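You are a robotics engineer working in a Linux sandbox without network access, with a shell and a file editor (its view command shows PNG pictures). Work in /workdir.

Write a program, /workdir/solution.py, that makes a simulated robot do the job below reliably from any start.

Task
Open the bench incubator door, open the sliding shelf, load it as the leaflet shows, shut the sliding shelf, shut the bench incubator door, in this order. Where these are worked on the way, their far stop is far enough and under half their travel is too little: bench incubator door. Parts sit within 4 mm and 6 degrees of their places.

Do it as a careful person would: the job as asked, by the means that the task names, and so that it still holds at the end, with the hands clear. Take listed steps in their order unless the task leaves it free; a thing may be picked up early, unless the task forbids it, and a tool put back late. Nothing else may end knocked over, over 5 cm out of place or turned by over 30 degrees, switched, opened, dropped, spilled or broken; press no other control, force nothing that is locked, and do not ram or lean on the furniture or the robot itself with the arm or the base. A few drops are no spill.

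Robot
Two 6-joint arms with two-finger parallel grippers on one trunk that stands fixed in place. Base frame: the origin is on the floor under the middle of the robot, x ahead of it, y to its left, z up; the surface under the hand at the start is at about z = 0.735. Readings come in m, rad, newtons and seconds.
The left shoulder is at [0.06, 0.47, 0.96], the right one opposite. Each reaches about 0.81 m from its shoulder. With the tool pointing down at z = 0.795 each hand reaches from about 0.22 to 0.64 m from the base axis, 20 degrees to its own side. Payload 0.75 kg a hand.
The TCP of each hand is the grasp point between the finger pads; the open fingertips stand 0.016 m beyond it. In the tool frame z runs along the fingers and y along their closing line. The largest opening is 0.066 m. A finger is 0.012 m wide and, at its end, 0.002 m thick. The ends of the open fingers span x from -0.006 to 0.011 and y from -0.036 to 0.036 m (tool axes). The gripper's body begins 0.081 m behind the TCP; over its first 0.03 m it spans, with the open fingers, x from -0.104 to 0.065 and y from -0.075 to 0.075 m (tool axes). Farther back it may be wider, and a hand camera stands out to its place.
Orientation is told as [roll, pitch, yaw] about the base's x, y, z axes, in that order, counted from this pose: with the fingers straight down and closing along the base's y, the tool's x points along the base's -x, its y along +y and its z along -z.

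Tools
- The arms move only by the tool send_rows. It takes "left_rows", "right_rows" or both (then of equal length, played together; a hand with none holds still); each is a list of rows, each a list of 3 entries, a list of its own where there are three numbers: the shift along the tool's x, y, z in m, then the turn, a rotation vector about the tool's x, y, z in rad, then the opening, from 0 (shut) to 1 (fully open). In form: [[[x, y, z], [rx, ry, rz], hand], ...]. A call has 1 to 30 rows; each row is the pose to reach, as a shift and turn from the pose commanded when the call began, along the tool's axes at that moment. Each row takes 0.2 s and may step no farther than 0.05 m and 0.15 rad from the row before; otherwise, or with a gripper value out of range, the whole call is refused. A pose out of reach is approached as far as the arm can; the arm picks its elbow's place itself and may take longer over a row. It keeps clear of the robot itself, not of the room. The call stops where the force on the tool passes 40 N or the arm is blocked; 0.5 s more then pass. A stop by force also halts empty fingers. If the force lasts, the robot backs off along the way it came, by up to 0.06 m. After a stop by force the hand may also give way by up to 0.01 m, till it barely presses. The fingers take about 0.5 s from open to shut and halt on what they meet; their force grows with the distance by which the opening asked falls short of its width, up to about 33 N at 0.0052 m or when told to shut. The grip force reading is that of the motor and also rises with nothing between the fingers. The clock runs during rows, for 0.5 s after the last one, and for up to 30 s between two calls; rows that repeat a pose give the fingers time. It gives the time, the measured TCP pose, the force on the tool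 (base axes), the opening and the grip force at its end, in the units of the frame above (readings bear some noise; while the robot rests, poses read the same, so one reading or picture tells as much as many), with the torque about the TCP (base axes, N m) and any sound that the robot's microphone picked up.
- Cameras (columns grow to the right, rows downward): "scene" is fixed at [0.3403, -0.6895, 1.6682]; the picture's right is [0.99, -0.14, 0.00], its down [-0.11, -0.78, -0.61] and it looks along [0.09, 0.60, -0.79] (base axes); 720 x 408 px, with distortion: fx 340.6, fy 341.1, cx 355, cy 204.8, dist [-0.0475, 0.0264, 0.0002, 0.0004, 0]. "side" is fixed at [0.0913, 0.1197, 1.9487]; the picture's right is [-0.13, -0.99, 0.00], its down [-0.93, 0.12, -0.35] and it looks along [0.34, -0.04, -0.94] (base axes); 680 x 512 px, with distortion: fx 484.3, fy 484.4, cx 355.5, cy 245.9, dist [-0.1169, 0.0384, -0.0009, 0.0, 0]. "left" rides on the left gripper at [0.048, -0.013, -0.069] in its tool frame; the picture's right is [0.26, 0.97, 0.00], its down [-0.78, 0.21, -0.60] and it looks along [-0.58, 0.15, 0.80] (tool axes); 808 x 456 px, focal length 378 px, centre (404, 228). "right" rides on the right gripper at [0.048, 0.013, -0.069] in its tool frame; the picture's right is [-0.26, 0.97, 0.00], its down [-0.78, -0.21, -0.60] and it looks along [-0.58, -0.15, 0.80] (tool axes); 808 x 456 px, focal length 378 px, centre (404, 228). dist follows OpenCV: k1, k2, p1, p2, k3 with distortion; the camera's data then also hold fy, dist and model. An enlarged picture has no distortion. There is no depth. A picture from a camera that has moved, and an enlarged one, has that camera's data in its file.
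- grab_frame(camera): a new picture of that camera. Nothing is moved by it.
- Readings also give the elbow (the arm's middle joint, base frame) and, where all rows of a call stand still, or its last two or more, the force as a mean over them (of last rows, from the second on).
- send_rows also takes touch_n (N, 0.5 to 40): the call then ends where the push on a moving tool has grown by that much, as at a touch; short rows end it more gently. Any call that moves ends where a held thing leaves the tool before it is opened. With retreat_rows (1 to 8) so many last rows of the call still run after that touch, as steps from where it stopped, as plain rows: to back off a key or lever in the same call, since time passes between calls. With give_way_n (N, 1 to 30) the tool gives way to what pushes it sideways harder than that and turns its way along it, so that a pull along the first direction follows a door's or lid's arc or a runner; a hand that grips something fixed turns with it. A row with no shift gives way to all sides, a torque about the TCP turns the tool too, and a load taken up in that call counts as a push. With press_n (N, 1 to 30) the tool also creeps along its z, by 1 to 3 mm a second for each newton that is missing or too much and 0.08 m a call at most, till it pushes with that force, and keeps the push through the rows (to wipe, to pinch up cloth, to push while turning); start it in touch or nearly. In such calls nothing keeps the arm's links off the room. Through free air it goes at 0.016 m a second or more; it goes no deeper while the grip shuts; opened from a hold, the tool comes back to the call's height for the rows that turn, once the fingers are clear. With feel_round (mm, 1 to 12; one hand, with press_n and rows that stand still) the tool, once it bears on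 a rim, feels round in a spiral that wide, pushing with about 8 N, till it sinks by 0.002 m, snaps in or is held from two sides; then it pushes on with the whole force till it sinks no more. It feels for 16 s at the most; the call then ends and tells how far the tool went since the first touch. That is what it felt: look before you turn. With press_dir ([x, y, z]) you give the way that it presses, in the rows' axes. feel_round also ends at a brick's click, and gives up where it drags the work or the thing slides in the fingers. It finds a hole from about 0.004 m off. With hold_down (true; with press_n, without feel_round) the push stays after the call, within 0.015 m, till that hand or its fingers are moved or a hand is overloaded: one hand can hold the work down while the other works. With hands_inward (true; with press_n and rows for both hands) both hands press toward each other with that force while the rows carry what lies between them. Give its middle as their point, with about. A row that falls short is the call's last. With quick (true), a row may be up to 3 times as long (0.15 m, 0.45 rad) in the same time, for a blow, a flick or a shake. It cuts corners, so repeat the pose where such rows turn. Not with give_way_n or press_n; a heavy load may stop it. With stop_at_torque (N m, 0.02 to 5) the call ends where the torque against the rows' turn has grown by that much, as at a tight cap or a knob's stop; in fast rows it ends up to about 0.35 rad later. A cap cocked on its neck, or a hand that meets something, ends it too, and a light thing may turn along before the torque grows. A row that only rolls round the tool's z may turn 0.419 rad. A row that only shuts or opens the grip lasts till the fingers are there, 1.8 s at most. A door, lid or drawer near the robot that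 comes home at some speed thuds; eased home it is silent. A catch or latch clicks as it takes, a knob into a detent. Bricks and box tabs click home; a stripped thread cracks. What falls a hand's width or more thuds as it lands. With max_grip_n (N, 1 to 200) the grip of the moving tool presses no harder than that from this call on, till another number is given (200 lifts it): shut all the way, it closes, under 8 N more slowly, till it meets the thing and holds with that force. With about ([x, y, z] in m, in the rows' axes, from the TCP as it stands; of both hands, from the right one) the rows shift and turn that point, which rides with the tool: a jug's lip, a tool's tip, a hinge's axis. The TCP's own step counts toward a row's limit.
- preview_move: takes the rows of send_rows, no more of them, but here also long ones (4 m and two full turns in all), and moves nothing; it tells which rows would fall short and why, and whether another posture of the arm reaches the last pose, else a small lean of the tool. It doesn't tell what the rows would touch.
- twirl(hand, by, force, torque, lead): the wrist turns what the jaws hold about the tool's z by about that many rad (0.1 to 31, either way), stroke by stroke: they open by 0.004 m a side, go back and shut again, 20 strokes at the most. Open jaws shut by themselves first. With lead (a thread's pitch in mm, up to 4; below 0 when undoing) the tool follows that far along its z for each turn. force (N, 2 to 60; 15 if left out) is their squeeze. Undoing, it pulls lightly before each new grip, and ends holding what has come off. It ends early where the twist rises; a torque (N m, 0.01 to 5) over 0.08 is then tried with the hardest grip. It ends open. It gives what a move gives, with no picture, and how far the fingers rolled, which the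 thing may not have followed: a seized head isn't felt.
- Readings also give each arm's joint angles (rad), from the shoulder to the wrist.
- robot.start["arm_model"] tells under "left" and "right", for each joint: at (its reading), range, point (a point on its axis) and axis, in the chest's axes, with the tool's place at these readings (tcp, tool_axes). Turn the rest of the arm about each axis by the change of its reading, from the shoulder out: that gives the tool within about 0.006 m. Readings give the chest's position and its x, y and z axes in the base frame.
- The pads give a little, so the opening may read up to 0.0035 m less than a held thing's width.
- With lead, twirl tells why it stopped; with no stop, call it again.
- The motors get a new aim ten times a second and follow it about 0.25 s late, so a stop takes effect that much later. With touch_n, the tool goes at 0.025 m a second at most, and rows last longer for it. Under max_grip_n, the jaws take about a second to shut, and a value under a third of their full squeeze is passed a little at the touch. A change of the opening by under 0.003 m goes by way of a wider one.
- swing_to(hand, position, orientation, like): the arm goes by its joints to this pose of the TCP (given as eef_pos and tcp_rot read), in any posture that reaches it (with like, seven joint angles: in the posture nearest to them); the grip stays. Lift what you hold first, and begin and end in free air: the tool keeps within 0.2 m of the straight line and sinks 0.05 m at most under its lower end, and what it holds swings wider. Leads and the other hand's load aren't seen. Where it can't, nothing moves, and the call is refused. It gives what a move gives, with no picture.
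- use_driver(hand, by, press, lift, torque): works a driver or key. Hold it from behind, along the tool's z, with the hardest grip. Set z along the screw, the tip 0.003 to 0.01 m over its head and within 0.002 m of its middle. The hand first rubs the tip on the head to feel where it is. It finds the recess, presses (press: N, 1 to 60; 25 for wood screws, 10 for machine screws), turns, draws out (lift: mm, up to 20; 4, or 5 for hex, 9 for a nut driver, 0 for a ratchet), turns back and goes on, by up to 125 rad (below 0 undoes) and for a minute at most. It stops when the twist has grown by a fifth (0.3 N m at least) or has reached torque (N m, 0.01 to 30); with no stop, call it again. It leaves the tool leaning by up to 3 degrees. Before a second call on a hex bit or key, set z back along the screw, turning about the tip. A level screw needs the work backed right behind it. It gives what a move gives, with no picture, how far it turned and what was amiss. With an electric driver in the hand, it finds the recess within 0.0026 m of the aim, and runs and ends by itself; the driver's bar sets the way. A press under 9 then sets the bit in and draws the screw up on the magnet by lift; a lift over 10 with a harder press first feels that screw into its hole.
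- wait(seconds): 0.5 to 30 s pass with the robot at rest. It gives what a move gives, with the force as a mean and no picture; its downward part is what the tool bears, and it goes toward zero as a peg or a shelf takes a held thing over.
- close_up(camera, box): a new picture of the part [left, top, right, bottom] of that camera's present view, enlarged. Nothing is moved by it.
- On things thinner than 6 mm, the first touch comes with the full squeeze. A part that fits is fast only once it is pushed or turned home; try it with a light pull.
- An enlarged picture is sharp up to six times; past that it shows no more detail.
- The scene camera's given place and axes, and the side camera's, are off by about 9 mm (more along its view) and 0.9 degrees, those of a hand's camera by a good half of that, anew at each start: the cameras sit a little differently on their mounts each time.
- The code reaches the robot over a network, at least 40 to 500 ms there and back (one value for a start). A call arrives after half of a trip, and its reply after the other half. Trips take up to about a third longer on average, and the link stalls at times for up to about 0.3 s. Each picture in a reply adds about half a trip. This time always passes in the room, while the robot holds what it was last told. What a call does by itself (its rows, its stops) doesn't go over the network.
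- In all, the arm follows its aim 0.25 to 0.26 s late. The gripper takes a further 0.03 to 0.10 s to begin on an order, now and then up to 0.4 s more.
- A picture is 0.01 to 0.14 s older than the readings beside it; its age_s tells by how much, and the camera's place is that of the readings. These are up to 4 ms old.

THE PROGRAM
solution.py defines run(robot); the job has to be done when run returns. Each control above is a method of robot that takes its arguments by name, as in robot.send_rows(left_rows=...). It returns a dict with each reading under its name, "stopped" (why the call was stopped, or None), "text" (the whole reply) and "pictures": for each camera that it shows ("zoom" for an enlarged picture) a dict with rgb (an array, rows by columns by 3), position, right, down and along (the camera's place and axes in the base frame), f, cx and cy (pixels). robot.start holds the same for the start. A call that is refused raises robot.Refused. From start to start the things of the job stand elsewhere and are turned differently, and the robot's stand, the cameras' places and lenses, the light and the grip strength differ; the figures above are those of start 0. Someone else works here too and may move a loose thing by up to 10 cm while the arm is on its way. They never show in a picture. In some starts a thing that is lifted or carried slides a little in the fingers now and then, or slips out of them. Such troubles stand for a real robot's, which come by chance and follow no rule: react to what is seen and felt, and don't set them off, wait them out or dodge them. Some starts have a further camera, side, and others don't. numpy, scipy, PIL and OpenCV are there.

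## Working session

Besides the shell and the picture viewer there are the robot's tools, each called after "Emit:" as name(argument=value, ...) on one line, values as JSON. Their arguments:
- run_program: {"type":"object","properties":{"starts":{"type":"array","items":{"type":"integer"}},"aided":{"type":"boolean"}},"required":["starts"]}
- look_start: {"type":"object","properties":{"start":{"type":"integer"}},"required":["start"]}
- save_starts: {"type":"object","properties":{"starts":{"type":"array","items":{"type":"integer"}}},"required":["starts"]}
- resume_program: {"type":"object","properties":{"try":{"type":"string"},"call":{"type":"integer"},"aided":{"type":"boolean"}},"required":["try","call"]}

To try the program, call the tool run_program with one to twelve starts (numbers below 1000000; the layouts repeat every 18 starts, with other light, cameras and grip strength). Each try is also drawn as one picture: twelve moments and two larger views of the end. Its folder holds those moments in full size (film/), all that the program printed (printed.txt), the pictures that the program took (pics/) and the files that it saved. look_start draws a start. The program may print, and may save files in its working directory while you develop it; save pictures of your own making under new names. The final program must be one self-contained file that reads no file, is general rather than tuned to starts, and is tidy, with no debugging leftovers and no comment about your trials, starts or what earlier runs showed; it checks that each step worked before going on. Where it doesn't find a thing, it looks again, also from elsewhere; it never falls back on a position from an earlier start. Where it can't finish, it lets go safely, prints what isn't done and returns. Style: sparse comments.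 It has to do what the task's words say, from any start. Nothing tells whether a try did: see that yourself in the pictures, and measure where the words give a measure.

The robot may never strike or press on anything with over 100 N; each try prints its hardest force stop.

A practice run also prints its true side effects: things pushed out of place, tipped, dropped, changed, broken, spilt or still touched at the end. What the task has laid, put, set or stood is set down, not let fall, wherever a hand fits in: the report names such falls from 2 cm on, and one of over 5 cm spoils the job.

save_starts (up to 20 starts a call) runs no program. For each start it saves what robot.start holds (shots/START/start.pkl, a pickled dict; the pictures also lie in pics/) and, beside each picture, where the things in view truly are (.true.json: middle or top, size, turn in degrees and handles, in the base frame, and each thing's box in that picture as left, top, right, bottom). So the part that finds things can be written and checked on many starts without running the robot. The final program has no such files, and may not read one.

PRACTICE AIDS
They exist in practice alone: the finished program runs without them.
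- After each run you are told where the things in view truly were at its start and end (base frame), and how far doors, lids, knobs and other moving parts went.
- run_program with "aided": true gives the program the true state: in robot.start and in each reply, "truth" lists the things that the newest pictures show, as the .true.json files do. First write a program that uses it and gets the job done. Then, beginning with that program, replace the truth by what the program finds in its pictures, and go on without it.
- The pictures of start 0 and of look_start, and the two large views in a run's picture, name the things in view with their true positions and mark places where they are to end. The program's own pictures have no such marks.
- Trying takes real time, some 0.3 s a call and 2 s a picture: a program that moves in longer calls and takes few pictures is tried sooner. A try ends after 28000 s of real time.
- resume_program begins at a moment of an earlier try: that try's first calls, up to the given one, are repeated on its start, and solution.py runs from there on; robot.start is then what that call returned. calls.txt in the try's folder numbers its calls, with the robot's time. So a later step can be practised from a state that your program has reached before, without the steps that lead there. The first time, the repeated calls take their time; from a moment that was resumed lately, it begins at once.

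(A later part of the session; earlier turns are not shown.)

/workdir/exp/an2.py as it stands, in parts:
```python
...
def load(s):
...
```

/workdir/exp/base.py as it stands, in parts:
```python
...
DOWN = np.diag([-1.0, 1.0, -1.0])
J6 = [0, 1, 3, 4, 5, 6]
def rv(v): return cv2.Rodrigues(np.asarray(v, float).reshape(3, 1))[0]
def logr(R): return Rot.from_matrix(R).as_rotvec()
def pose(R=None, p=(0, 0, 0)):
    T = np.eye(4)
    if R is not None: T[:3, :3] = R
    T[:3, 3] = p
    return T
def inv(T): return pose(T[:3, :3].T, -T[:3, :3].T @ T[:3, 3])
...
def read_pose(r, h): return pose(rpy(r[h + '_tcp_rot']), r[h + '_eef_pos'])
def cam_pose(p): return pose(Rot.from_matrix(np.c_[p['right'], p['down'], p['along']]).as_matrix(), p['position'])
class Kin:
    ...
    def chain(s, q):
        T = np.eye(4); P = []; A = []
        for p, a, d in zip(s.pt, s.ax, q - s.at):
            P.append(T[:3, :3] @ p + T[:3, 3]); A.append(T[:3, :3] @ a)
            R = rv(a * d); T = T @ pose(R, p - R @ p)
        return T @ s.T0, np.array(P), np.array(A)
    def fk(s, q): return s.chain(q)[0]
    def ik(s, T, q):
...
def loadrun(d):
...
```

View /workdir/v/a.png

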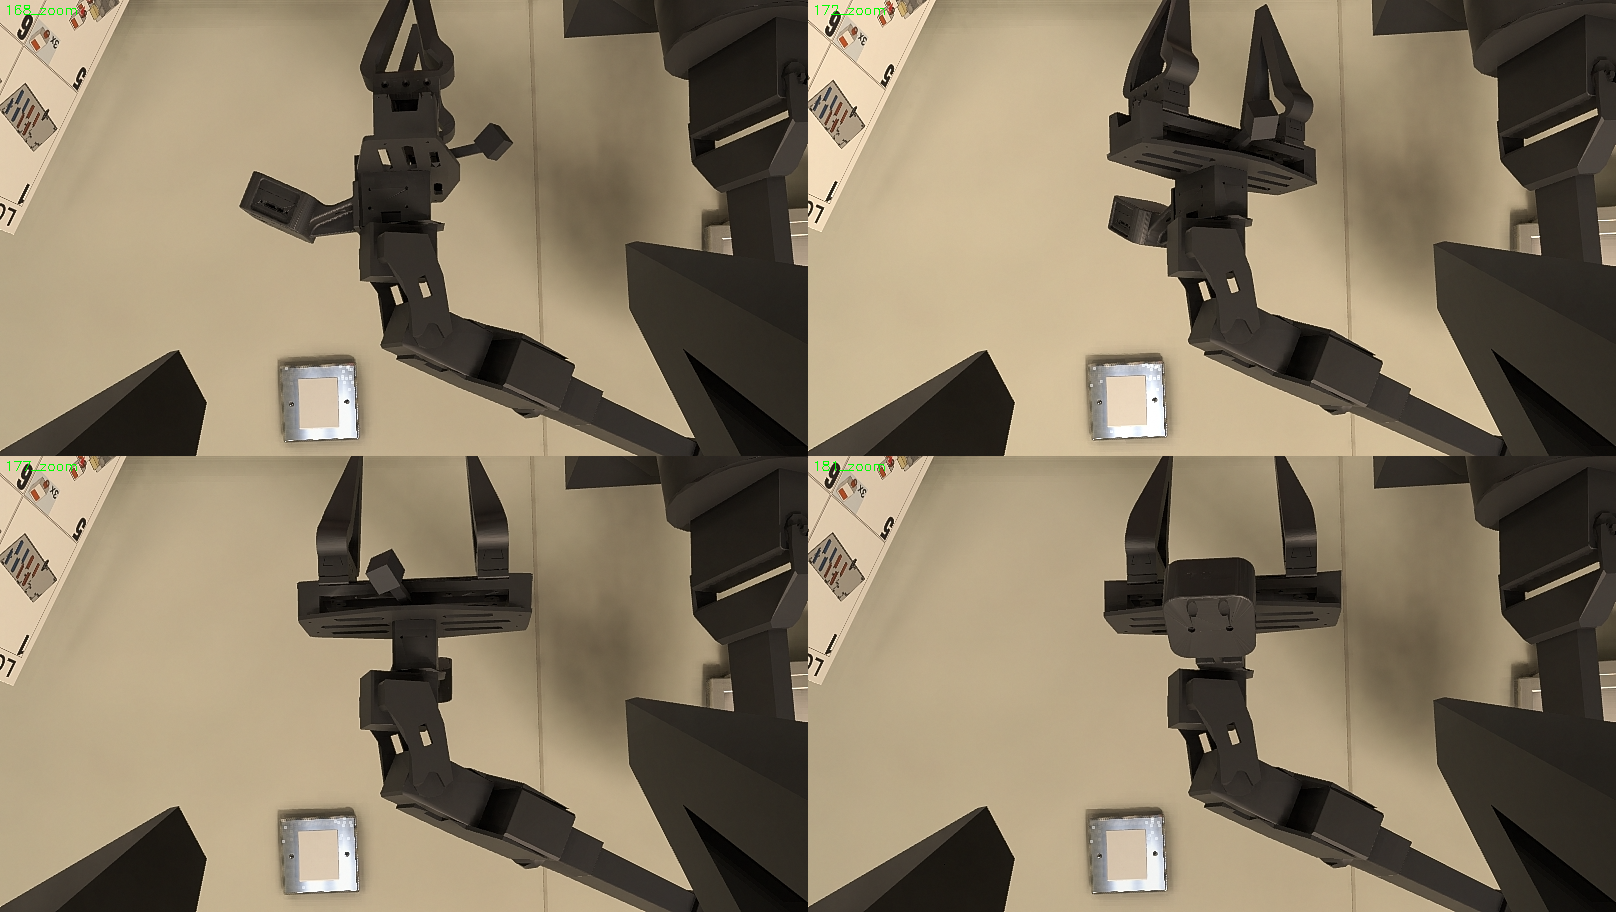

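View /workdir/v/b.png

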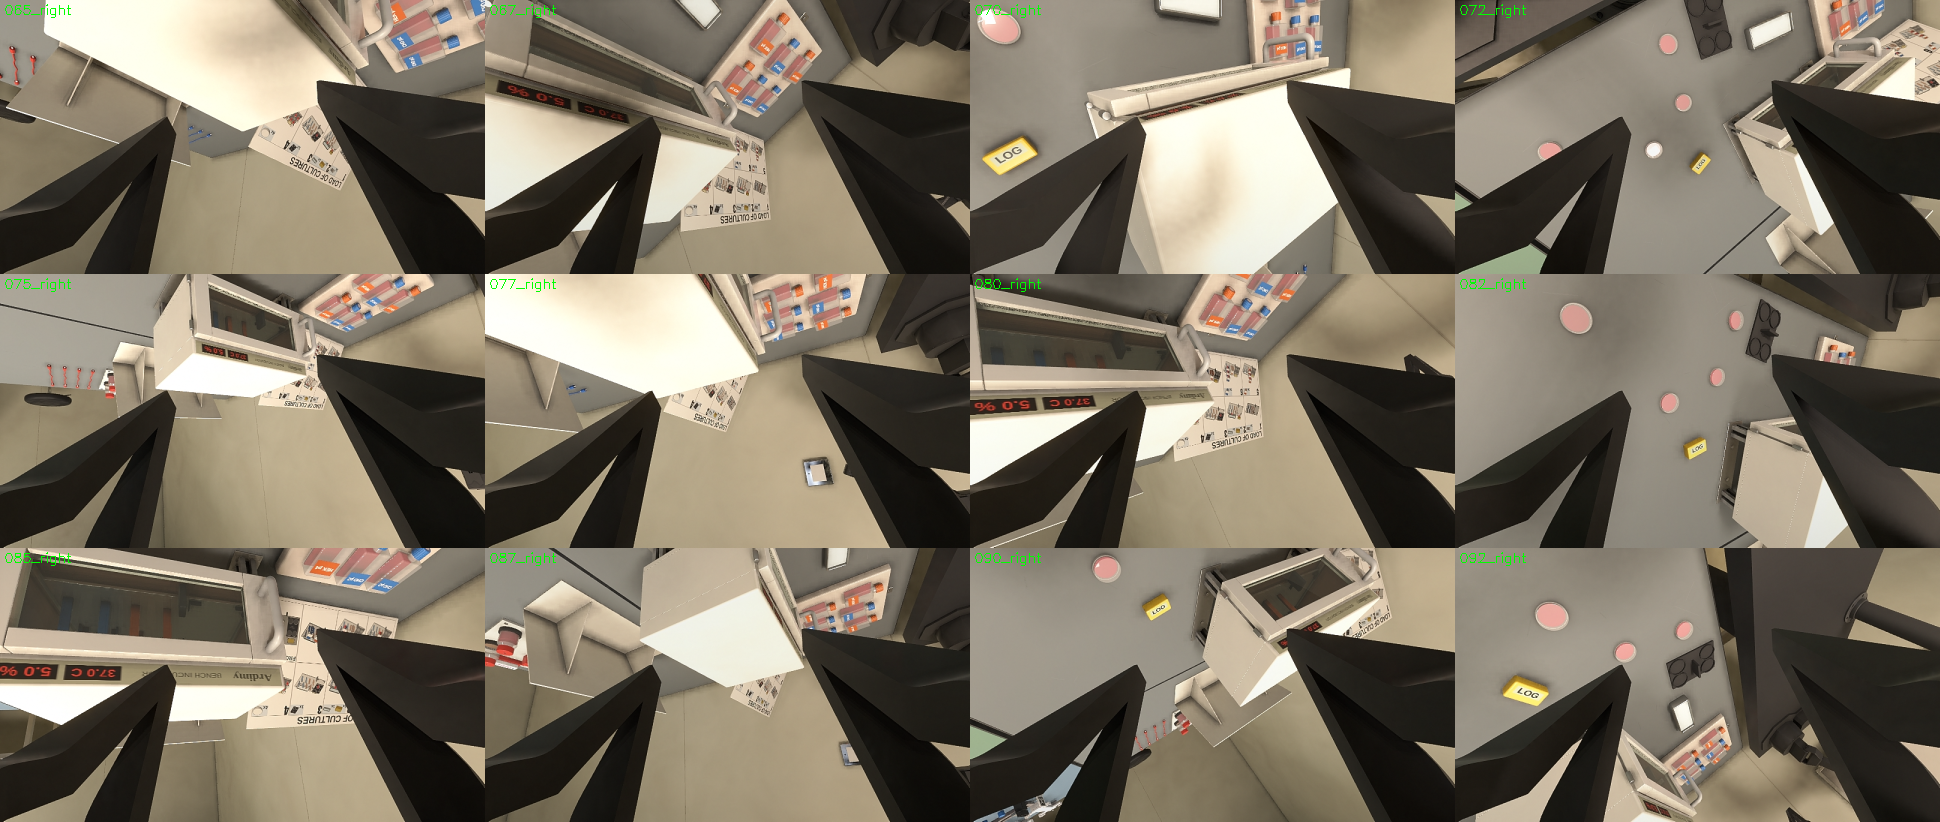

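```bash
cd /workdir/exp; cat > cal.py <<'E'
from base import *
np.set_printoptions(precision=2,suppress=True,linewidth=170)
sift=cv2.SIFT_create(700,contrastThreshold=0.02,enable_precise_upscale=True)
def feats(p):
    g=cv2.cvtColor(p['rgb'],cv2.COLOR_RGB2GRAY)
    dark=cv2.dilate(cv2.morphologyEx((g<60).astype(np.uint8),cv2.MORPH_OPEN,np.ones((15,15))),np.ones((19,19)))
    k,d=sift.detectAndCompute(g,1-dark)
    s=[i for i,a in enumerate(k) if a.size<14]
    uv=(np.array([k[i].pt for i in s])+0.5-[p['cx'],p['cy']])/p['f']; r=np.c_[uv,np.ones(len(uv))]
    d=d[s]; d=np.sqrt(d/d.sum(1,keepdims=True))
    return r/np.linalg.norm(r,axis=1)[:,None],d
def match(F):
    out=[]
    for i in range(len(F)):
        for j in range(i):
            S=F[i][1]@F[j][1].T; b=S.argmax(1); a=np.arange(len(b)); top=S[a,b]; mutual=S.argmax(0)[b]==a
            S[a,b]=0; ok=mutual&((1-top)<0.6*(1-S.max(1)))
            out.append(np.c_[np.full(ok.sum(),i),np.full(ok.sum(),j),F[i][0][ok],F[j][0][b[ok]]])
    return np.concatenate(out)
def camjac(K,H,q,th):
    F,P,A=K.chain(q+np.r_[th[:5],0]); C=F@H@pose(rv(th[8:]),th[5:8])
    J=np.zeros((6,11)); J[:3,:5]=np.cross(A,C[:3,3]-P)[:5].T; J[3:,:5]=A[:5].T; J[:3,5:8]=J[3:,8:]=C[:3,:3]
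    return C,J
PRI=np.tile([.02,.02,.02,.04,.03,.006,.006,.006,.04,.04,.04],2)
def solve(K,H,hs,qs,M):
    n=len(qs); th=np.zeros(22); eps=np.zeros((n,6)); i,j=M[:,0].astype(int),M[:,1].astype(int)
    W=1/np.r_[PRI,np.tile([2e-4]*3+[7e-4]*3,n)]**2
    for it,sc in enumerate([20,20,12,8,5,3,2,2,1.5,1,1,.7,.7,.5,.5,.5]):
        C=np.zeros((n,4,4)); G=np.c_[np.zeros((6*n,22)),np.eye(6*n)*(sc<1.9)]
        for k in range(n):
            o=11*(hs[k]=='right'); C[k],G[6*k:6*k+6,o:o+11]=camjac(K[hs[k]],H[hs[k]],qs[k],th[o:o+11])
            C[k,:3,3]+=eps[k,:3]; C[k,:3,:3]=rv(eps[k,3:])@C[k,:3,:3]
        a=np.einsum('nij,nj->ni',C[i,:3,:3],M[:,2:5]); b=np.einsum('nij,nj->ni',C[j,:3,:3],M[:,5:8]); t=C[j,:3,3]-C[i,:3,3]
        ab=np.cross(a,b); ja=np.cross(a,np.cross(b,t)); jb=np.cross(b,np.cross(t,a))
        s=np.sqrt((ja**2+jb**2).sum(1))/378+1e-9; e=(ab*t).sum(1)/s
        dep=(np.cross(t,b)*ab).sum(1)/(ab**2).sum(1)
        w=1/(1+(e/sc)**2)**2/max(sc,0.6)**2*(dep>0.1)
        tot=np.bincount(i*n+j,1/(1+(e/sc)**2)**2,n*n)[i*n+j]; w/=1+tot/30
        import scipy.sparse as sp
        J=sp.csr_matrix(((np.c_[-ab,ja,ab,jb]/s[:,None]).ravel(),np.c_[6*i[:,None]+np.arange(6),6*j[:,None]+np.arange(6)].ravel(),np.arange(len(e)+1)*12),(len(e),6*n))
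        A=G.T@(J.T@J.multiply(w[:,None])).toarray()@G+np.diag(W)
        d=-np.linalg.solve(A,G.T@(J.T@(w*e))+W*np.r_[th,eps.ravel()])
        th+=d[:22]; eps+=d[22:].reshape(-1,6)
    good=np.abs(e)<1
    return th,np.linalg.inv(A)[:22,:22],eps,np.bincount(np.r_[i[good],j[good]],minlength=n),C
def prep(d):
    st,L=loadrun(d); K={h:Kin(st,h) for h in ('left','right')}
    E=[e for e in L if e['name']=='grab_frame']
    hs=[e['args']['camera'] for e in E]; P=[e['reply']['pictures'][h] for e,h in zip(E,hs)]
    H={}
    for h in K:
        a=np.mean([inv(read_pose(e['read'],h))@cam_pose(p) for e,p,g in zip(E,P,hs) if g==h],0); H[h]=pose(Rot.from_matrix(a[:3,:3]).as_matrix(),a[:3,3])
    qs=[K[h].ik(read_pose(e['read'],h),np.array(e['read'][h+'_joint angles'])[J6]) for e,h in zip(E,hs)]
    return st,L,K,H,E,hs,P,np.array(qs)
def probe(K,H,th):
    out=[]
    for h,p in (('left',[.39,.37,.77]),('left',[.4,.05,.84]),('right',[.4,0,.84]),('right',[.3,-.45,.74]),('right',[.58,-.3,.74])):
        q=K[h].ik(pose(DOWN,p),K[h].at); o=11*(h=='right')
        out.append((camjac(K[h],H[h],q,th[o:o+11])[0]@inv(H[h]))[:3,3]-p)
    return np.ravel(out)*1e3
if __name__=='__main__':
  for s in (2,4,13):
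    st,L,K,H,E,hs,P,qs=prep(f'../runs/005_start{s}')
    use=list(range(19))+list(range(23,60))
    F=[feats(P[k]) for k in use]; M=match(F); hs2=[hs[k] for k in use]
    th,cov,eps,cnt,C=solve(K,H,hs2,qs[use],M)
    print('START',s,len(M),cnt); print(H['left'][:3,3]*1e3,H['right'][:3,3]*1e3); print(th.reshape(2,-1)*1e3); print(np.sqrt(np.diag(cov)).reshape(2,-1)*1e3,eps.std(0)*1e3)
    print(probe(K,H,th))
    pickle.dump((th,use,C,M),open(f'cal{s}.pkl','wb'))
    rng=np.random.default_rng(0)
    for t in range(4):
        sub=np.r_[rng.choice(19,8,replace=False),19+rng.choice(37,12,replace=False)]; mp=np.full(len(use),-1); mp[sub]=np.arange(len(sub))
        M2=M.copy(); M2[:,:2]=mp[M[:,:2].astype(int)]; M2=M2[M2[:,:2].min(1)>=0]
        t2=solve(K,H,[hs2[k] for k in sub],qs[use][sub],M2)[0]
        print('  sub',probe(K,H,t2)-probe(K,H,th))
E
time python3 cal.py
```

```text
START 2 25738 [ 820  216   68  829  743 1057 1298 1134  511  994 1153  963  643  645  137 1488 1075  832  920  485  739   89  408  394  328  767   95  569  208  250  122  373  342
  438  213  459  538  422  180  291  189  642   79  607  342  272  253  751  208  279  131  323  878  155   43   76]
[ 48.43 -12.53 -69.62] [ 47.89  12.85 -69.37]
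[[-16.48  -6.    -2.23  27.54  17.37  -6.03  -2.22  13.33  -5.16  14.97 -27.88]
 [ -0.25  -2.81  -3.93  15.81 -12.41   1.02  -1.83  -3.42   2.13 -19.61  23.17]]
[[0.56 1.04 1.22 0.38 0.81 0.2  0.22 0.24 0.49 0.48 0.5 ]
 [0.37 0.66 0.75 0.23 0.42 0.15 0.19 0.21 0.32 0.32 0.37]] [0.05 0.06 0.06 0.51 0.33 0.44]
[ 6.93 -0.16 -9.33  8.78  0.99 -7.97 -3.93  5.1   4.43  1.18  1.65  2.56 -0.34  4.23  4.15]
  sub [-0.16  0.25  1.17  0.03  0.23  1.49  0.37  0.67  1.31  1.06  0.48  0.84  0.73  0.59  1.24]
  sub [-1.07 -0.16 -0.11 -1.39 -0.11 -0.29  0.37 -0.45 -0.3  -0.21 -0.37 -0.26  0.13 -0.48 -0.27]
  sub [ 1.12 -0.09  1.2   0.64 -0.29  1.79 -0.19 -0.21  2.54  0.51 -0.04  0.88  0.21 -0.1   2.35]
  sub [ 0.25  0.03  0.61 -0.04 -0.16  1.09  0.62  0.14  1.08  1.39 -0.09  0.79  0.91 -0.08  1.02]
START 4 38681 [1229  486   46  642  873 1127 1155  993  310  980  914  751 1154  551  109 1382 1445  471  516  918 1710  177  655  859 1063 1866  145  642  748  644  184  729  895
  776  423 1226 1750  323  490 1120  661  703  164 1742 1042  502  297 1647  841  415  151  796 1049  422  178  233]
[ 48.11 -12.07 -69.68] [ 47.72  12.83 -69.29]
[[  8.8    0.53  -2.97 -17.27 -20.29   0.56   1.24   3.23  -7.41  -6.47   3.29]
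 [ -9.54  -3.43   1.47  20.35 -11.65   0.75  -0.33  -2.06   0.15  -5.22   3.16]]
[[0.52 0.95 1.17 0.39 0.82 0.19 0.21 0.24 0.47 0.47 0.5 ]
 [0.35 0.58 0.67 0.22 0.38 0.13 0.16 0.19 0.27 0.29 0.33]] [0.06 0.06 0.06 0.37 0.43 0.52]
[ 8.1  -1.79 -1.    5.24 -3.9  -0.76  1.29  1.72  3.09  1.09 -0.23  2.15  1.62 -0.09  3.  ]
  sub [ 0.21  0.36 -0.95  0.36  0.33 -1.16  0.52 -0.21 -1.24  0.44 -0.25 -0.81  0.36 -0.36 -1.21]
  sub [-1.04  0.04 -0.16 -1.11  0.14 -0.31 -0.29  0.45 -0.68 -0.18  0.48 -0.91 -0.18  0.54 -0.7 ]
  sub [-0.19  0.09 -1.04  0.15  0.03 -1.49  0.99 -0.14 -0.73  1.03 -0.16 -0.82  0.92 -0.29 -0.75]
  sub [-0.55 -0.04 -0.26 -0.13  0.12 -0.39 -0.05  0.19 -0.09  0.15  0.22  0.4  -0.02  0.33 -0.04]
START 13 25105 [1004  233   23  460  564  818  954  824  293  813  736  609  912  389   80 1116 1032  450  558   13  882  164  492  608  497  968   83  650  304  324  111  456  468
  620  231  749  718  251  170  437  308  528  120  834  434  270  180  938  331  296  125  406 1072  192   85   85]
[ 48.24 -12.95 -69.6 ] [ 47.94  12.67 -69.56]
[[-14.06   3.2   -6.33  25.47  -6.53   0.58   4.81  13.86  -3.54   2.33   3.05]
 [-12.68  -2.41   6.65  48.99 -45.7   -7.4   -1.     5.31   7.21  20.38 -29.24]]
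[[0.55 1.07 1.26 0.39 0.87 0.21 0.23 0.25 0.51 0.5  0.51]
 [0.37 0.64 0.72 0.23 0.4  0.15 0.2  0.21 0.31 0.32 0.36]] [0.05 0.06 0.06 0.53 0.41 0.51]
[15.62  5.06 -8.06 15.49  3.59 -8.17  3.    2.05 -5.75  6.69 -6.02 -5.13  6.99 -2.03 -5.61]
  sub [ 0.48 -0.54  1.49 -0.55 -0.73  2.1   1.18 -0.54  2.67  0.23 -0.31  2.15  0.68 -0.82  2.65]
  sub [ 0.13 -0.62 -0.18 -0.76 -0.59 -0.2  -0.77  1.08 -0.06  0.01  0.92 -0.12 -0.36  1.21 -0.1 ]
  sub [ 0.51 -0.41  0.4  -0.03 -0.61  0.69  1.93  0.62  1.13  2.12  0.43  1.28  1.92  0.37  1.18]
  sub [ 0.4  -0.77  0.6  -0.42 -0.97  0.9   0.95 -0.11  1.69  0.85  0.07  1.5   0.72 -0.28  1.66]
real	0m22.402s
user	0m30.607s
sys	0m2.333s
```

```bash
cd /workdir/exp; cat > an3.py <<'E'
from cal import *
ims=[]; D={}
for s in (2,4,13):
    st,L,K,H,E,hs,P,qs=prep(f'../runs/005_start{s}')
    th=pickle.load(open(f'cal{s}.pkl','rb'))[0]
    row=[]
    for h,idx,o,op in (('left',range(19),0,range(18,23)),('right',range(23,60),11,range(59,64))):
        m=np.mean([P[k]['rgb'] for k in idx],0).astype(np.uint8)
        M=H[h]@pose(rv(th[o+8:o+11]),th[o+5:o+8]); D[s,h]=(m,M,[(P[k]['rgb'],E[k]['read'][h+'_opening']) for k in op],P[idx[0]]['f'],np.mean([E[k]['read'][h+'_opening'] for k in idx]))
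        dR=logr(M[:3,:3]@H[h][:3,:3].T); print(s,h,P[idx[0]]['f'],dR*1e3,M[:3,3]*1e3,[E[k]['read'][h+'_opening'] for k in op],D[s,h][4])
        M=pose(rv([0,0,-dR[2]]))@M
        im=cv2.resize(m[100:380,180:640,::-1],None,fx=2,fy=2,interpolation=cv2.INTER_CUBIC); im=(255*(im/255)**0.6).astype(np.uint8)
        for x in (-.006,0,.006):
            for y in (-.033,.033):
                v=inv(M)@[x,y,.016,1]; u=(v[:2]/v[2]*D[s,h][3]+[404-180,228-100])*2
                cv2.circle(im,tuple(u.astype(int)),2,(0,0,255),-1)
        row.append(im)
    ims.append(np.hstack(row))
pickle.dump(D,open('fing.pkl','wb'))
cv2.imwrite('../v/a.png',np.vstack(ims[:2]))
E
python3 an3.py
```

```text
2 left 377.8 [  3.13  -6.15 -31.31] [ 40.91 -16.78 -57.6 ] [0.066, 0.0501, 0.0331, 0.017, 0.0001] 0.06600000000000002
2 right 377.8 [ 1.33  2.55 30.3 ] [ 51.02  14.73 -71.03] [0.066, 0.0498, 0.0328, 0.0169, 0.0] 0.06599999999999998
4 left 377.8 [ 1.22 -7.98  6.5 ] [ 45.43 -10.78 -67.83] [0.066, 0.0501, 0.0332, 0.017, 0.0] 0.06600000000000002
4 right 377.8 [2.18 0.74 5.65] [ 48.97  13.94 -70.75] [0.0662, 0.0499, 0.0331, 0.0174, 0.0] 0.06619999999999997
13 left 377.8 [-4.47 -2.47  1.06] [ 36.67  -9.28 -61.34] [0.0658, 0.0501, 0.033, 0.0169, 0.0] 0.06580000000000001
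13 right 377.8 [ -0.8    7.23 -35.63] [ 47.54   4.91 -64.7 ] [0.0659, 0.0501, 0.0331, 0.017, 0.0001] 0.06590000000000001
```

View /workdir/v/a.png

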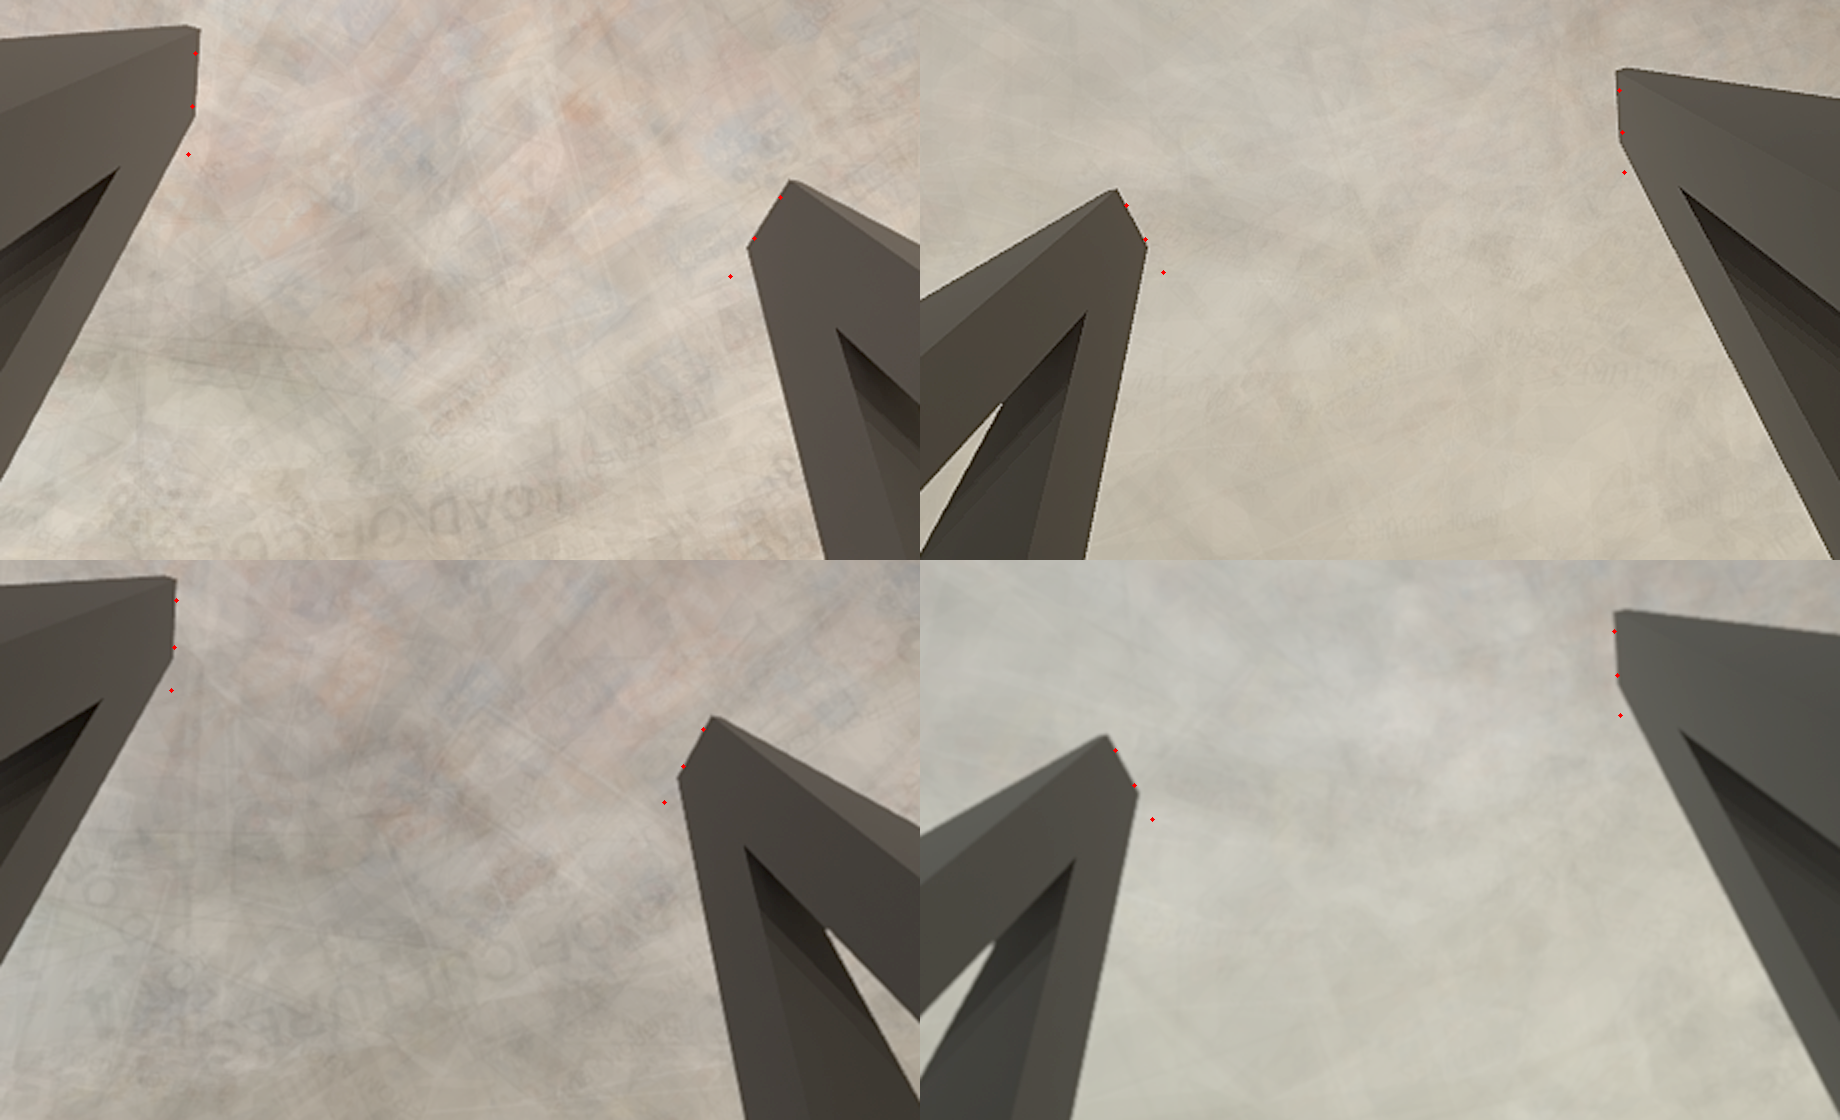

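```bash
cd /workdir/exp; cat > an4.py <<'E'
from cal import *
from scipy.optimize import least_squares
from scipy.ndimage import map_coordinates, gaussian_filter1d
D=pickle.load(open('fing.pkl','rb')); keys=list(D)
def lines(g,op):
    out=[]
    for s in (-1,1):
        y=op/2+g[0]*1e-3
        out+=[([0,s*y,.016+g[1]*1e-3],[.007,s*y,.016+g[2]*1e-3]),([-.002+g[3]*1e-3,s*y,.013],[-.013+g[4]*1e-3,s*y,-.025]),
              ([.010+g[5]*1e-3,s*(y+.003+g[6]*1e-3),.013],[.019+g[7]*1e-3,s*(y+.012+g[8]*1e-3),-.012])]
    return np.array(out)
def proj(M,X): v=(X-M[:3,3])@M[:3,:3]; return v[...,:2]/v[...,2:]*377.8+[403.5,227.5]
d6=np.array([-31.3,30.3,6.5,5.6,1,-35.6])
def cam(x,k): return pose(rv([0,0,-(d6[k]+x[9+k])*1e-3]))@D[keys[k]][1]@pose(rv(x[15+6*k:18+6*k]*.4e-3),x[18+6*k:21+6*k]*.2e-3)
x=np.zeros(15+36)
for rng_ in (25,8,3):
    obs=[]
    for k,key in enumerate(keys):
        m,M,ops,f,op0=D[key]
        for im,op,wt in [(m,0.066,1)]+[(a,b,.4) for (a,_),b in zip(ops[1:3],(.0499,.0331))]:
            g=im.mean(2)
            for li,l in enumerate(lines(x,op)):
                u=proj(cam(x,k),l); t=(u[1]-u[0])/np.linalg.norm(u[1]-u[0]); n=np.array([-t[1],t[0]])
                p=proj(cam(x,k),np.linspace(l[0],l[1],12)); s=np.arange(-rng_,rng_,.1)
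                q=p[:,None]+s[:,None]*n; pr=np.abs(gaussian_filter1d(map_coordinates(g,[q[...,1],q[...,0]],order=1,mode='nearest'),10,order=1,axis=1,mode='nearest'))
                obs.append((k,op,li,p+s[pr.argmax(1)][:,None]*n,wt))
    def res(x):
        o=[]; C=[cam(x,k) for k in range(6)]; LL={op:lines(x,op) for op in (.066,.0499,.0331)}
        for k,op,li,p,wt in obs:
            u=proj(C[k],LL[op][li]); t=(u[1]-u[0])/np.linalg.norm(u[1]-u[0]); o.append(wt*(p-u[0])@[-t[1],t[0]])
        return np.r_[np.ravel(o),x[15:]*.5,x[:15]*.01]
    o=least_squares(res,x,loss='cauchy',f_scale=max(.5,rng_/8),max_nfev=15); x=o.x
    print(x[:9],x[9:15],np.median(np.abs(o.fun)))
print(x[15:].reshape(6,6)*[.4,.4,.4,.2,.2,.2]); print(lines(x,0)[3:]*1e3)
E
python3 an4.py
```

```text
[ 0.88  2.83  2.74 -2.14  2.64 -1.15 -0.88 -4.19 -0.58] [29.3  -6.53 10.66 -6.36 13.05  1.89] 0.4981886243310542
[ 0.76  2.52  2.44 -1.78  3.29 -0.77 -1.17 -4.25 -0.42] [10.55 -6.72 75.7  -7.17 11.88  3.38] 0.25603002765123695
[ 0.61  2.09  2.04 -1.5   3.7  -0.8  -1.   -4.25 -0.43] [14.5  -6.67 41.69 -6.66 11.34  3.9 ] 0.2068638914235017
[[ -0.03 -41.34  -0.01   3.5    0.19  -0.6 ]
 [  0.05  42.83   0.01  -4.13   0.3    0.01]
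 [  0.04 -49.21  22.28   4.55  -0.11   0.29]
 [  0.02  44.81   0.01  -4.61   0.14   0.03]
 [ -0.19 -26.4   -0.01   2.03  -0.2   -0.29]
 [  0.09   7.74   0.03  -0.42  -0.39   0.82]]
[[[  0.     0.61  18.09]
  [  7.     0.61  18.04]]

 [[ -3.5    0.61  13.  ]
  [ -9.3    0.61 -25.  ]]

 [[  9.2    2.6   13.  ]
  [ 14.75  12.18 -12.  ]]]
```

```bash
cd /workdir/exp; python3 - <<'E'
s=open('an4.py').read()
s=s.replace("x=np.zeros(15+36)\n","""x=np.zeros(15+36)
pts={0:[(200,32),(195,116)],1:[(195,118),(0,478)],2:[(185,24),(0,38)],3:[(790,181),(747,248)],4:[(747,250),(825,558)],5:[(797,181),(919,240)]}
def r0(g):
    o=[]
    for li,p in pts.items():
        u=proj(cam(x,0),lines(g,.066)[li]); t=(u[1]-u[0])/np.linalg.norm(u[1]-u[0]); o.append((np.array(p)/2+[179.75,99.75]-u[0])@[-t[1],t[0]])
    return np.r_[np.ravel(o),g[:3]*5]
x[:9]=least_squares(r0,np.zeros(9)).x; print(x[:9])
""").replace("(25,8,3)","(6,4,3)").replace("return np.r_[np.ravel(o),x[15:]*.5","return np.r_[np.tanh(np.ravel(o)/rng_*3)*rng_/3,x[15:]*.5").replace(",loss='cauchy',f_scale=max(.5,rng_/8)","")
open('an4.py','w').write(s)
E
python3 an4.py
```

```text
[ 0.28  0.22  0.18 -1.19  3.34 -1.37  1.5  -3.44 -2.09]
[ 0.4   1.3   1.21 -0.85  2.85 -0.78 -0.96 -4.66  0.69] [ 7.16 -2.92  7.83 -1.66  4.7   5.03] 0.2861303284929815
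[ 0.23  0.84  0.79 -0.53  2.8  -0.85 -0.55 -4.85  1.42] [ 5.58 -1.01  6.77  0.21  3.77  6.23] 0.18434288666491397
[ 0.07  0.42  0.39 -0.32  3.49 -0.95 -0.1  -4.91  1.78] [ 4.54 -0.09  5.89  0.92  3.3   6.18] 0.14286812013979402
[[-0.02 -0.11 -0.05 -0.14  0.16 -0.43]
 [ 0.    0.22  0.08  0.32  0.15  0.03]
 [ 0.05  0.03  0.    0.08 -0.18  0.08]
 [ 0.05  0.06  0.04 -0.    0.02  0.05]
 [ 0.04 -0.27 -0.15 -0.27 -0.06 -0.39]
 [ 0.15  0.25  0.13  0.24 -0.26  0.51]]
[[[  0.     0.07  16.42]
  [  7.     0.07  16.39]]

 [[ -2.32   0.07  13.  ]
  [ -9.51   0.07 -25.  ]]

 [[  9.05   2.98  13.  ]
  [ 14.09  13.85 -12.  ]]]
```

```bash
cd /workdir/exp
cat > view.py <<'E'
from cal import *
def shots(s):
    st,L,K,H,E,hs,P,qs=prep(f'../runs/005_start{s}')
    th,use,C,M=pickle.load(open(f'cal{s}.pkl','rb'))
    return [dict(P[k],T=c) for k,c in zip(use,C)]
def proj(p,X):
    v=(X-p['T'][:3,3])@p['T'][:3,:3]; return v[...,:2]/np.maximum(v[...,2:],1e-4)*p['f']+[p['cx']-.5,p['cy']-.5]
def ortho(p,ax,val,a,b,res,grid=0.02):
    # plane ax=val ; a: columns range, b: rows range
    o=[[1,2],[0,2],[1,0]][ax]
    A=np.arange(a[0],a[1],res*np.sign(a[1]-a[0])); B=np.arange(b[0],b[1],res*np.sign(b[1]-b[0]))
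    X=np.zeros((len(B),len(A),3)); X[...,ax]=val; X[...,o[0]]=A[None]; X[...,o[1]]=B[:,None]
    ps=p if isinstance(p,list) else [p]; S=[]
    for p in ps:
        u=proj(p,X).astype(np.float32); im=cv2.remap(p['rgb'],u[...,0],u[...,1],cv2.INTER_CUBIC)[...,::-1].astype(np.float16)
        if len(ps)>1: im[cv2.remap(p['ok'],u[...,0],u[...,1],cv2.INTER_NEAREST)==0]=np.nan
        S.append(im)
    im=np.nan_to_num(np.nanmedian(S,0) if len(S)>1 else S[0]).astype(np.uint8).copy(); g=im.copy()
    for V,k in ((A,0),(B,1)):
        for t in np.arange(np.ceil(V.min()/grid),V.max()/grid)*grid:
            i=int(np.abs(V-t).argmin())
            if k: g[i]=(0,255,0); cv2.putText(im,f'{t*1e3:.0f}',(0,i-1),0,.35,(255,255,0))
            else: g[:,i]=(0,255,0); cv2.putText(im,f'{t*1e3:.0f}',(i+1,9),0,.35,(255,255,0))
    return cv2.addWeighted(im,.8,g,.2,0)
def cat(ims,ax=1):
    m=max(i.shape[1-ax] for i in ims)
    return np.concatenate([np.pad(i,((0,(m-i.shape[0])*ax),(0,(m-i.shape[1])*(1-ax)),(0,0))) for i in ims],ax)
E
python3 - <<'E'
from view import *
import warnings; warnings.simplefilter('ignore')
S=shots(4); D=pickle.load(open('fing.pkl','rb'))
for k,p in enumerate(S): p['ok']=cv2.erode((D[4,'left' if k<19 else 'right'][0].mean(2)>85).astype(np.uint8),np.ones((7,7)))
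def best(X,n,k=1):
    sc=[]
    for p in S:
        u=proj(p,np.array(X)).astype(int); d=p['T'][:3,3]-np.mean(X,0); v=np.mean([0<=a<808 and 0<=b<456 and p['ok'][b,a] for a,b in u])
        sc.append(v**4*(d@n)/np.linalg.norm(d)**2)
    return [S[i] for i in np.argsort(sc)[::-1][:k]]
top=ortho(S,2,.735,(.75,-.7),(.8,0.05),.0012,.05)
fr=ortho(best([[.5,y,z] for y in (-.12,0,.1,.22) for z in (.8,.87,.96)],[-1,0,0]),0,.512,(.26,-.16),(1.0,.74),.0006)
fr2=ortho(best([[.5,y,z] for y in (-.12,0,.1,.22) for z in (.8,.87,.96)],[-1,0,0]),0,.494,(.26,-.16),(1.0,.74),.0006)
hd=ortho(best([[.46,.19,z] for z in (.8,.87,.96)],[0,1,0]),1,.19,(.54,.42),(.98,.78),.0004)
cv2.imwrite('../v/a.png',cat([top,cat([fr,fr2,hd])],0))
E
```

```text
(no output)
```

View /workdir/v/a.png

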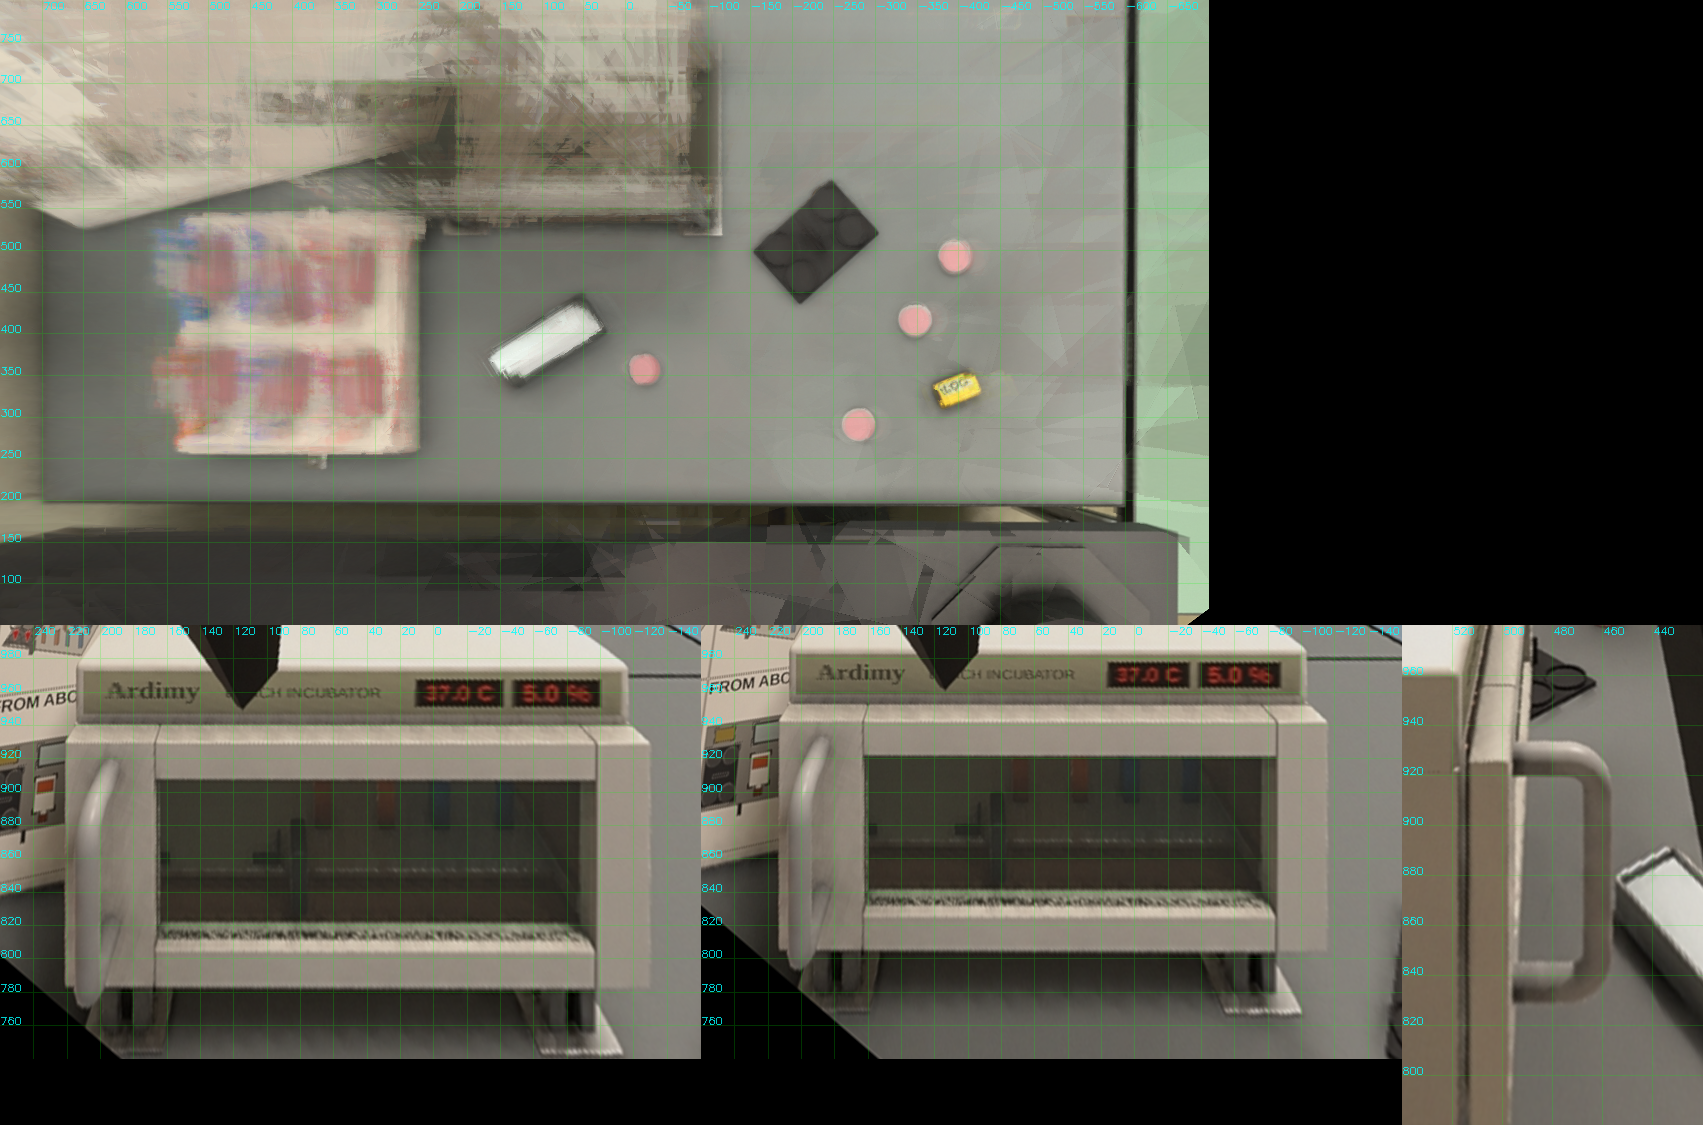

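```bash
cd /workdir/exp
python3 - <<'E'
from view import *
import warnings; warnings.simplefilter('ignore')
st,L,K,H,E,hs,P,qs=prep('../runs/005_start4'); th=pickle.load(open('cal4.pkl','rb'))[0]
o=[]
for k,ax in ((-4,1),(-2,0),(-1,0)):
    e=E[k]; C=camjac(K['right'],H['right'],qs[k],th[11:])[0]
    F=K['left'].fk(K['left'].ik(read_pose(e['read'],'left'),np.array(e['read']['left_joint angles'])[J6])+np.r_[th[:5],0])
    p=dict(P[k],T=inv(F)@C); p['rgb']=(255*(p['rgb']/255)**.6).astype(np.uint8)
    o.append(ortho(p,ax,0 if k!=-1 else -.09,(-.13,.09) if ax else (-.09,.09),(-.25,.03),.0005))
S=shots(4); D=pickle.load(open('fing.pkl','rb'))
for k,p in enumerate(S): p['ok']=cv2.erode((D[4,'left' if k<19 else 'right'][0].mean(2)>85).astype(np.uint8),np.ones((7,7)))
# edge vote for lines along y
from scipy.ndimage import map_coordinates
xs=np.arange(.1,.25,.001); zs=np.arange(.7,.88,.001); V=np.zeros((len(zs),len(xs))); N=V+1e-6
for p in S:
    g=cv2.GaussianBlur(p['rgb'].mean(2),(0,0),1); g=np.minimum(np.hypot(*np.gradient(g)),3)
    for y in np.arange(-.3,.3,.03):
        u=proj(p,np.stack(np.broadcast_arrays(xs[None],y,zs[:,None]),-1)); ok=map_coordinates(p['ok'],[u[...,1],u[...,0]],order=0)
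        V+=ok*map_coordinates(g,[u[...,1],u[...,0]],order=1); N+=ok
V/=N
for _ in range(4):
    i,j=np.unravel_index(V.argmax(),V.shape); print(xs[j],zs[i],V[i,j]); V[max(0,i-15):i+15,max(0,j-10):j+10]=0
cv2.imwrite('../v/a.png',cat(o))
E
```

```text
0.1980000000000001 0.735 2.9993530965082003
0.1940000000000001 0.719 2.8493522283511385
0.2040000000000001 0.75 2.6591519344725176
0.1930000000000001 0.703 2.630195029181929
```

View /workdir/v/a.png

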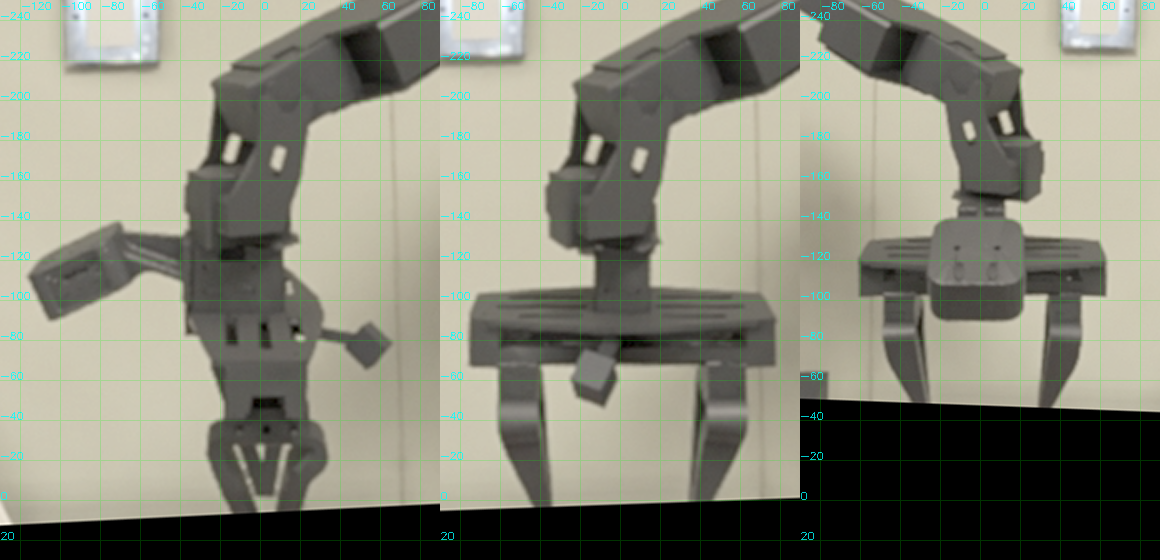

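```bash
cd /workdir/exp; python3 - <<'E'
from view import *
from scipy.ndimage import map_coordinates, gaussian_filter1d
S=shots(4); D=pickle.load(open('fing.pkl','rb'))
im=np.zeros((400,400),np.float32)
for k,p in enumerate(S):
    ok=cv2.erode((D[4,'left' if k<19 else 'right'][0].mean(2)>85).astype(np.uint8),np.ones((11,11)))
    xs=np.arange(0.0,.19,.0005)
    u=proj(p,np.stack(np.broadcast_arrays(xs[None],np.arange(-.3,.3,.005)[:,None],.735),-1))
    m=map_coordinates(ok,[u[...,1],u[...,0]],order=0); g=map_coordinates(p['rgb'].mean(2),[u[...,1],u[...,0]],order=1,mode='nearest')
    d=np.abs((gaussian_filter1d(g,3,order=1,axis=1)*m).sum(0)/(m.sum(0)+10))
    c=p['T'][:3,3]
    for i in range(1,len(xs)-1):
        if d[i]>max(d[i-1],d[i+1],.5):
            l=np.zeros((400,400),np.uint8); a=np.array([c[0],c[2]]); b=a+(np.array([xs[i],.735])-a)*1.3
            f=lambda v:(int((v[0]-.1)*2000),int((.9-v[1])*2000)); cv2.line(l,f(a),f(b),1,2); im+=l
V=cv2.GaussianBlur(im,(0,0),1.5)
for _ in range(4):
    i,j=np.unravel_index(V.argmax(),V.shape); print(.1+j/2000,.9-i/2000,V[i,j]); V[max(0,i-50):i+50,max(0,j-30):j+30]=0
E
```

```text
0.1805 0.7715000000000001 12.073829
0.18 0.8340000000000001 12.04365
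0.177 0.7465 4.0713544
0.183 0.86 3.824818
```

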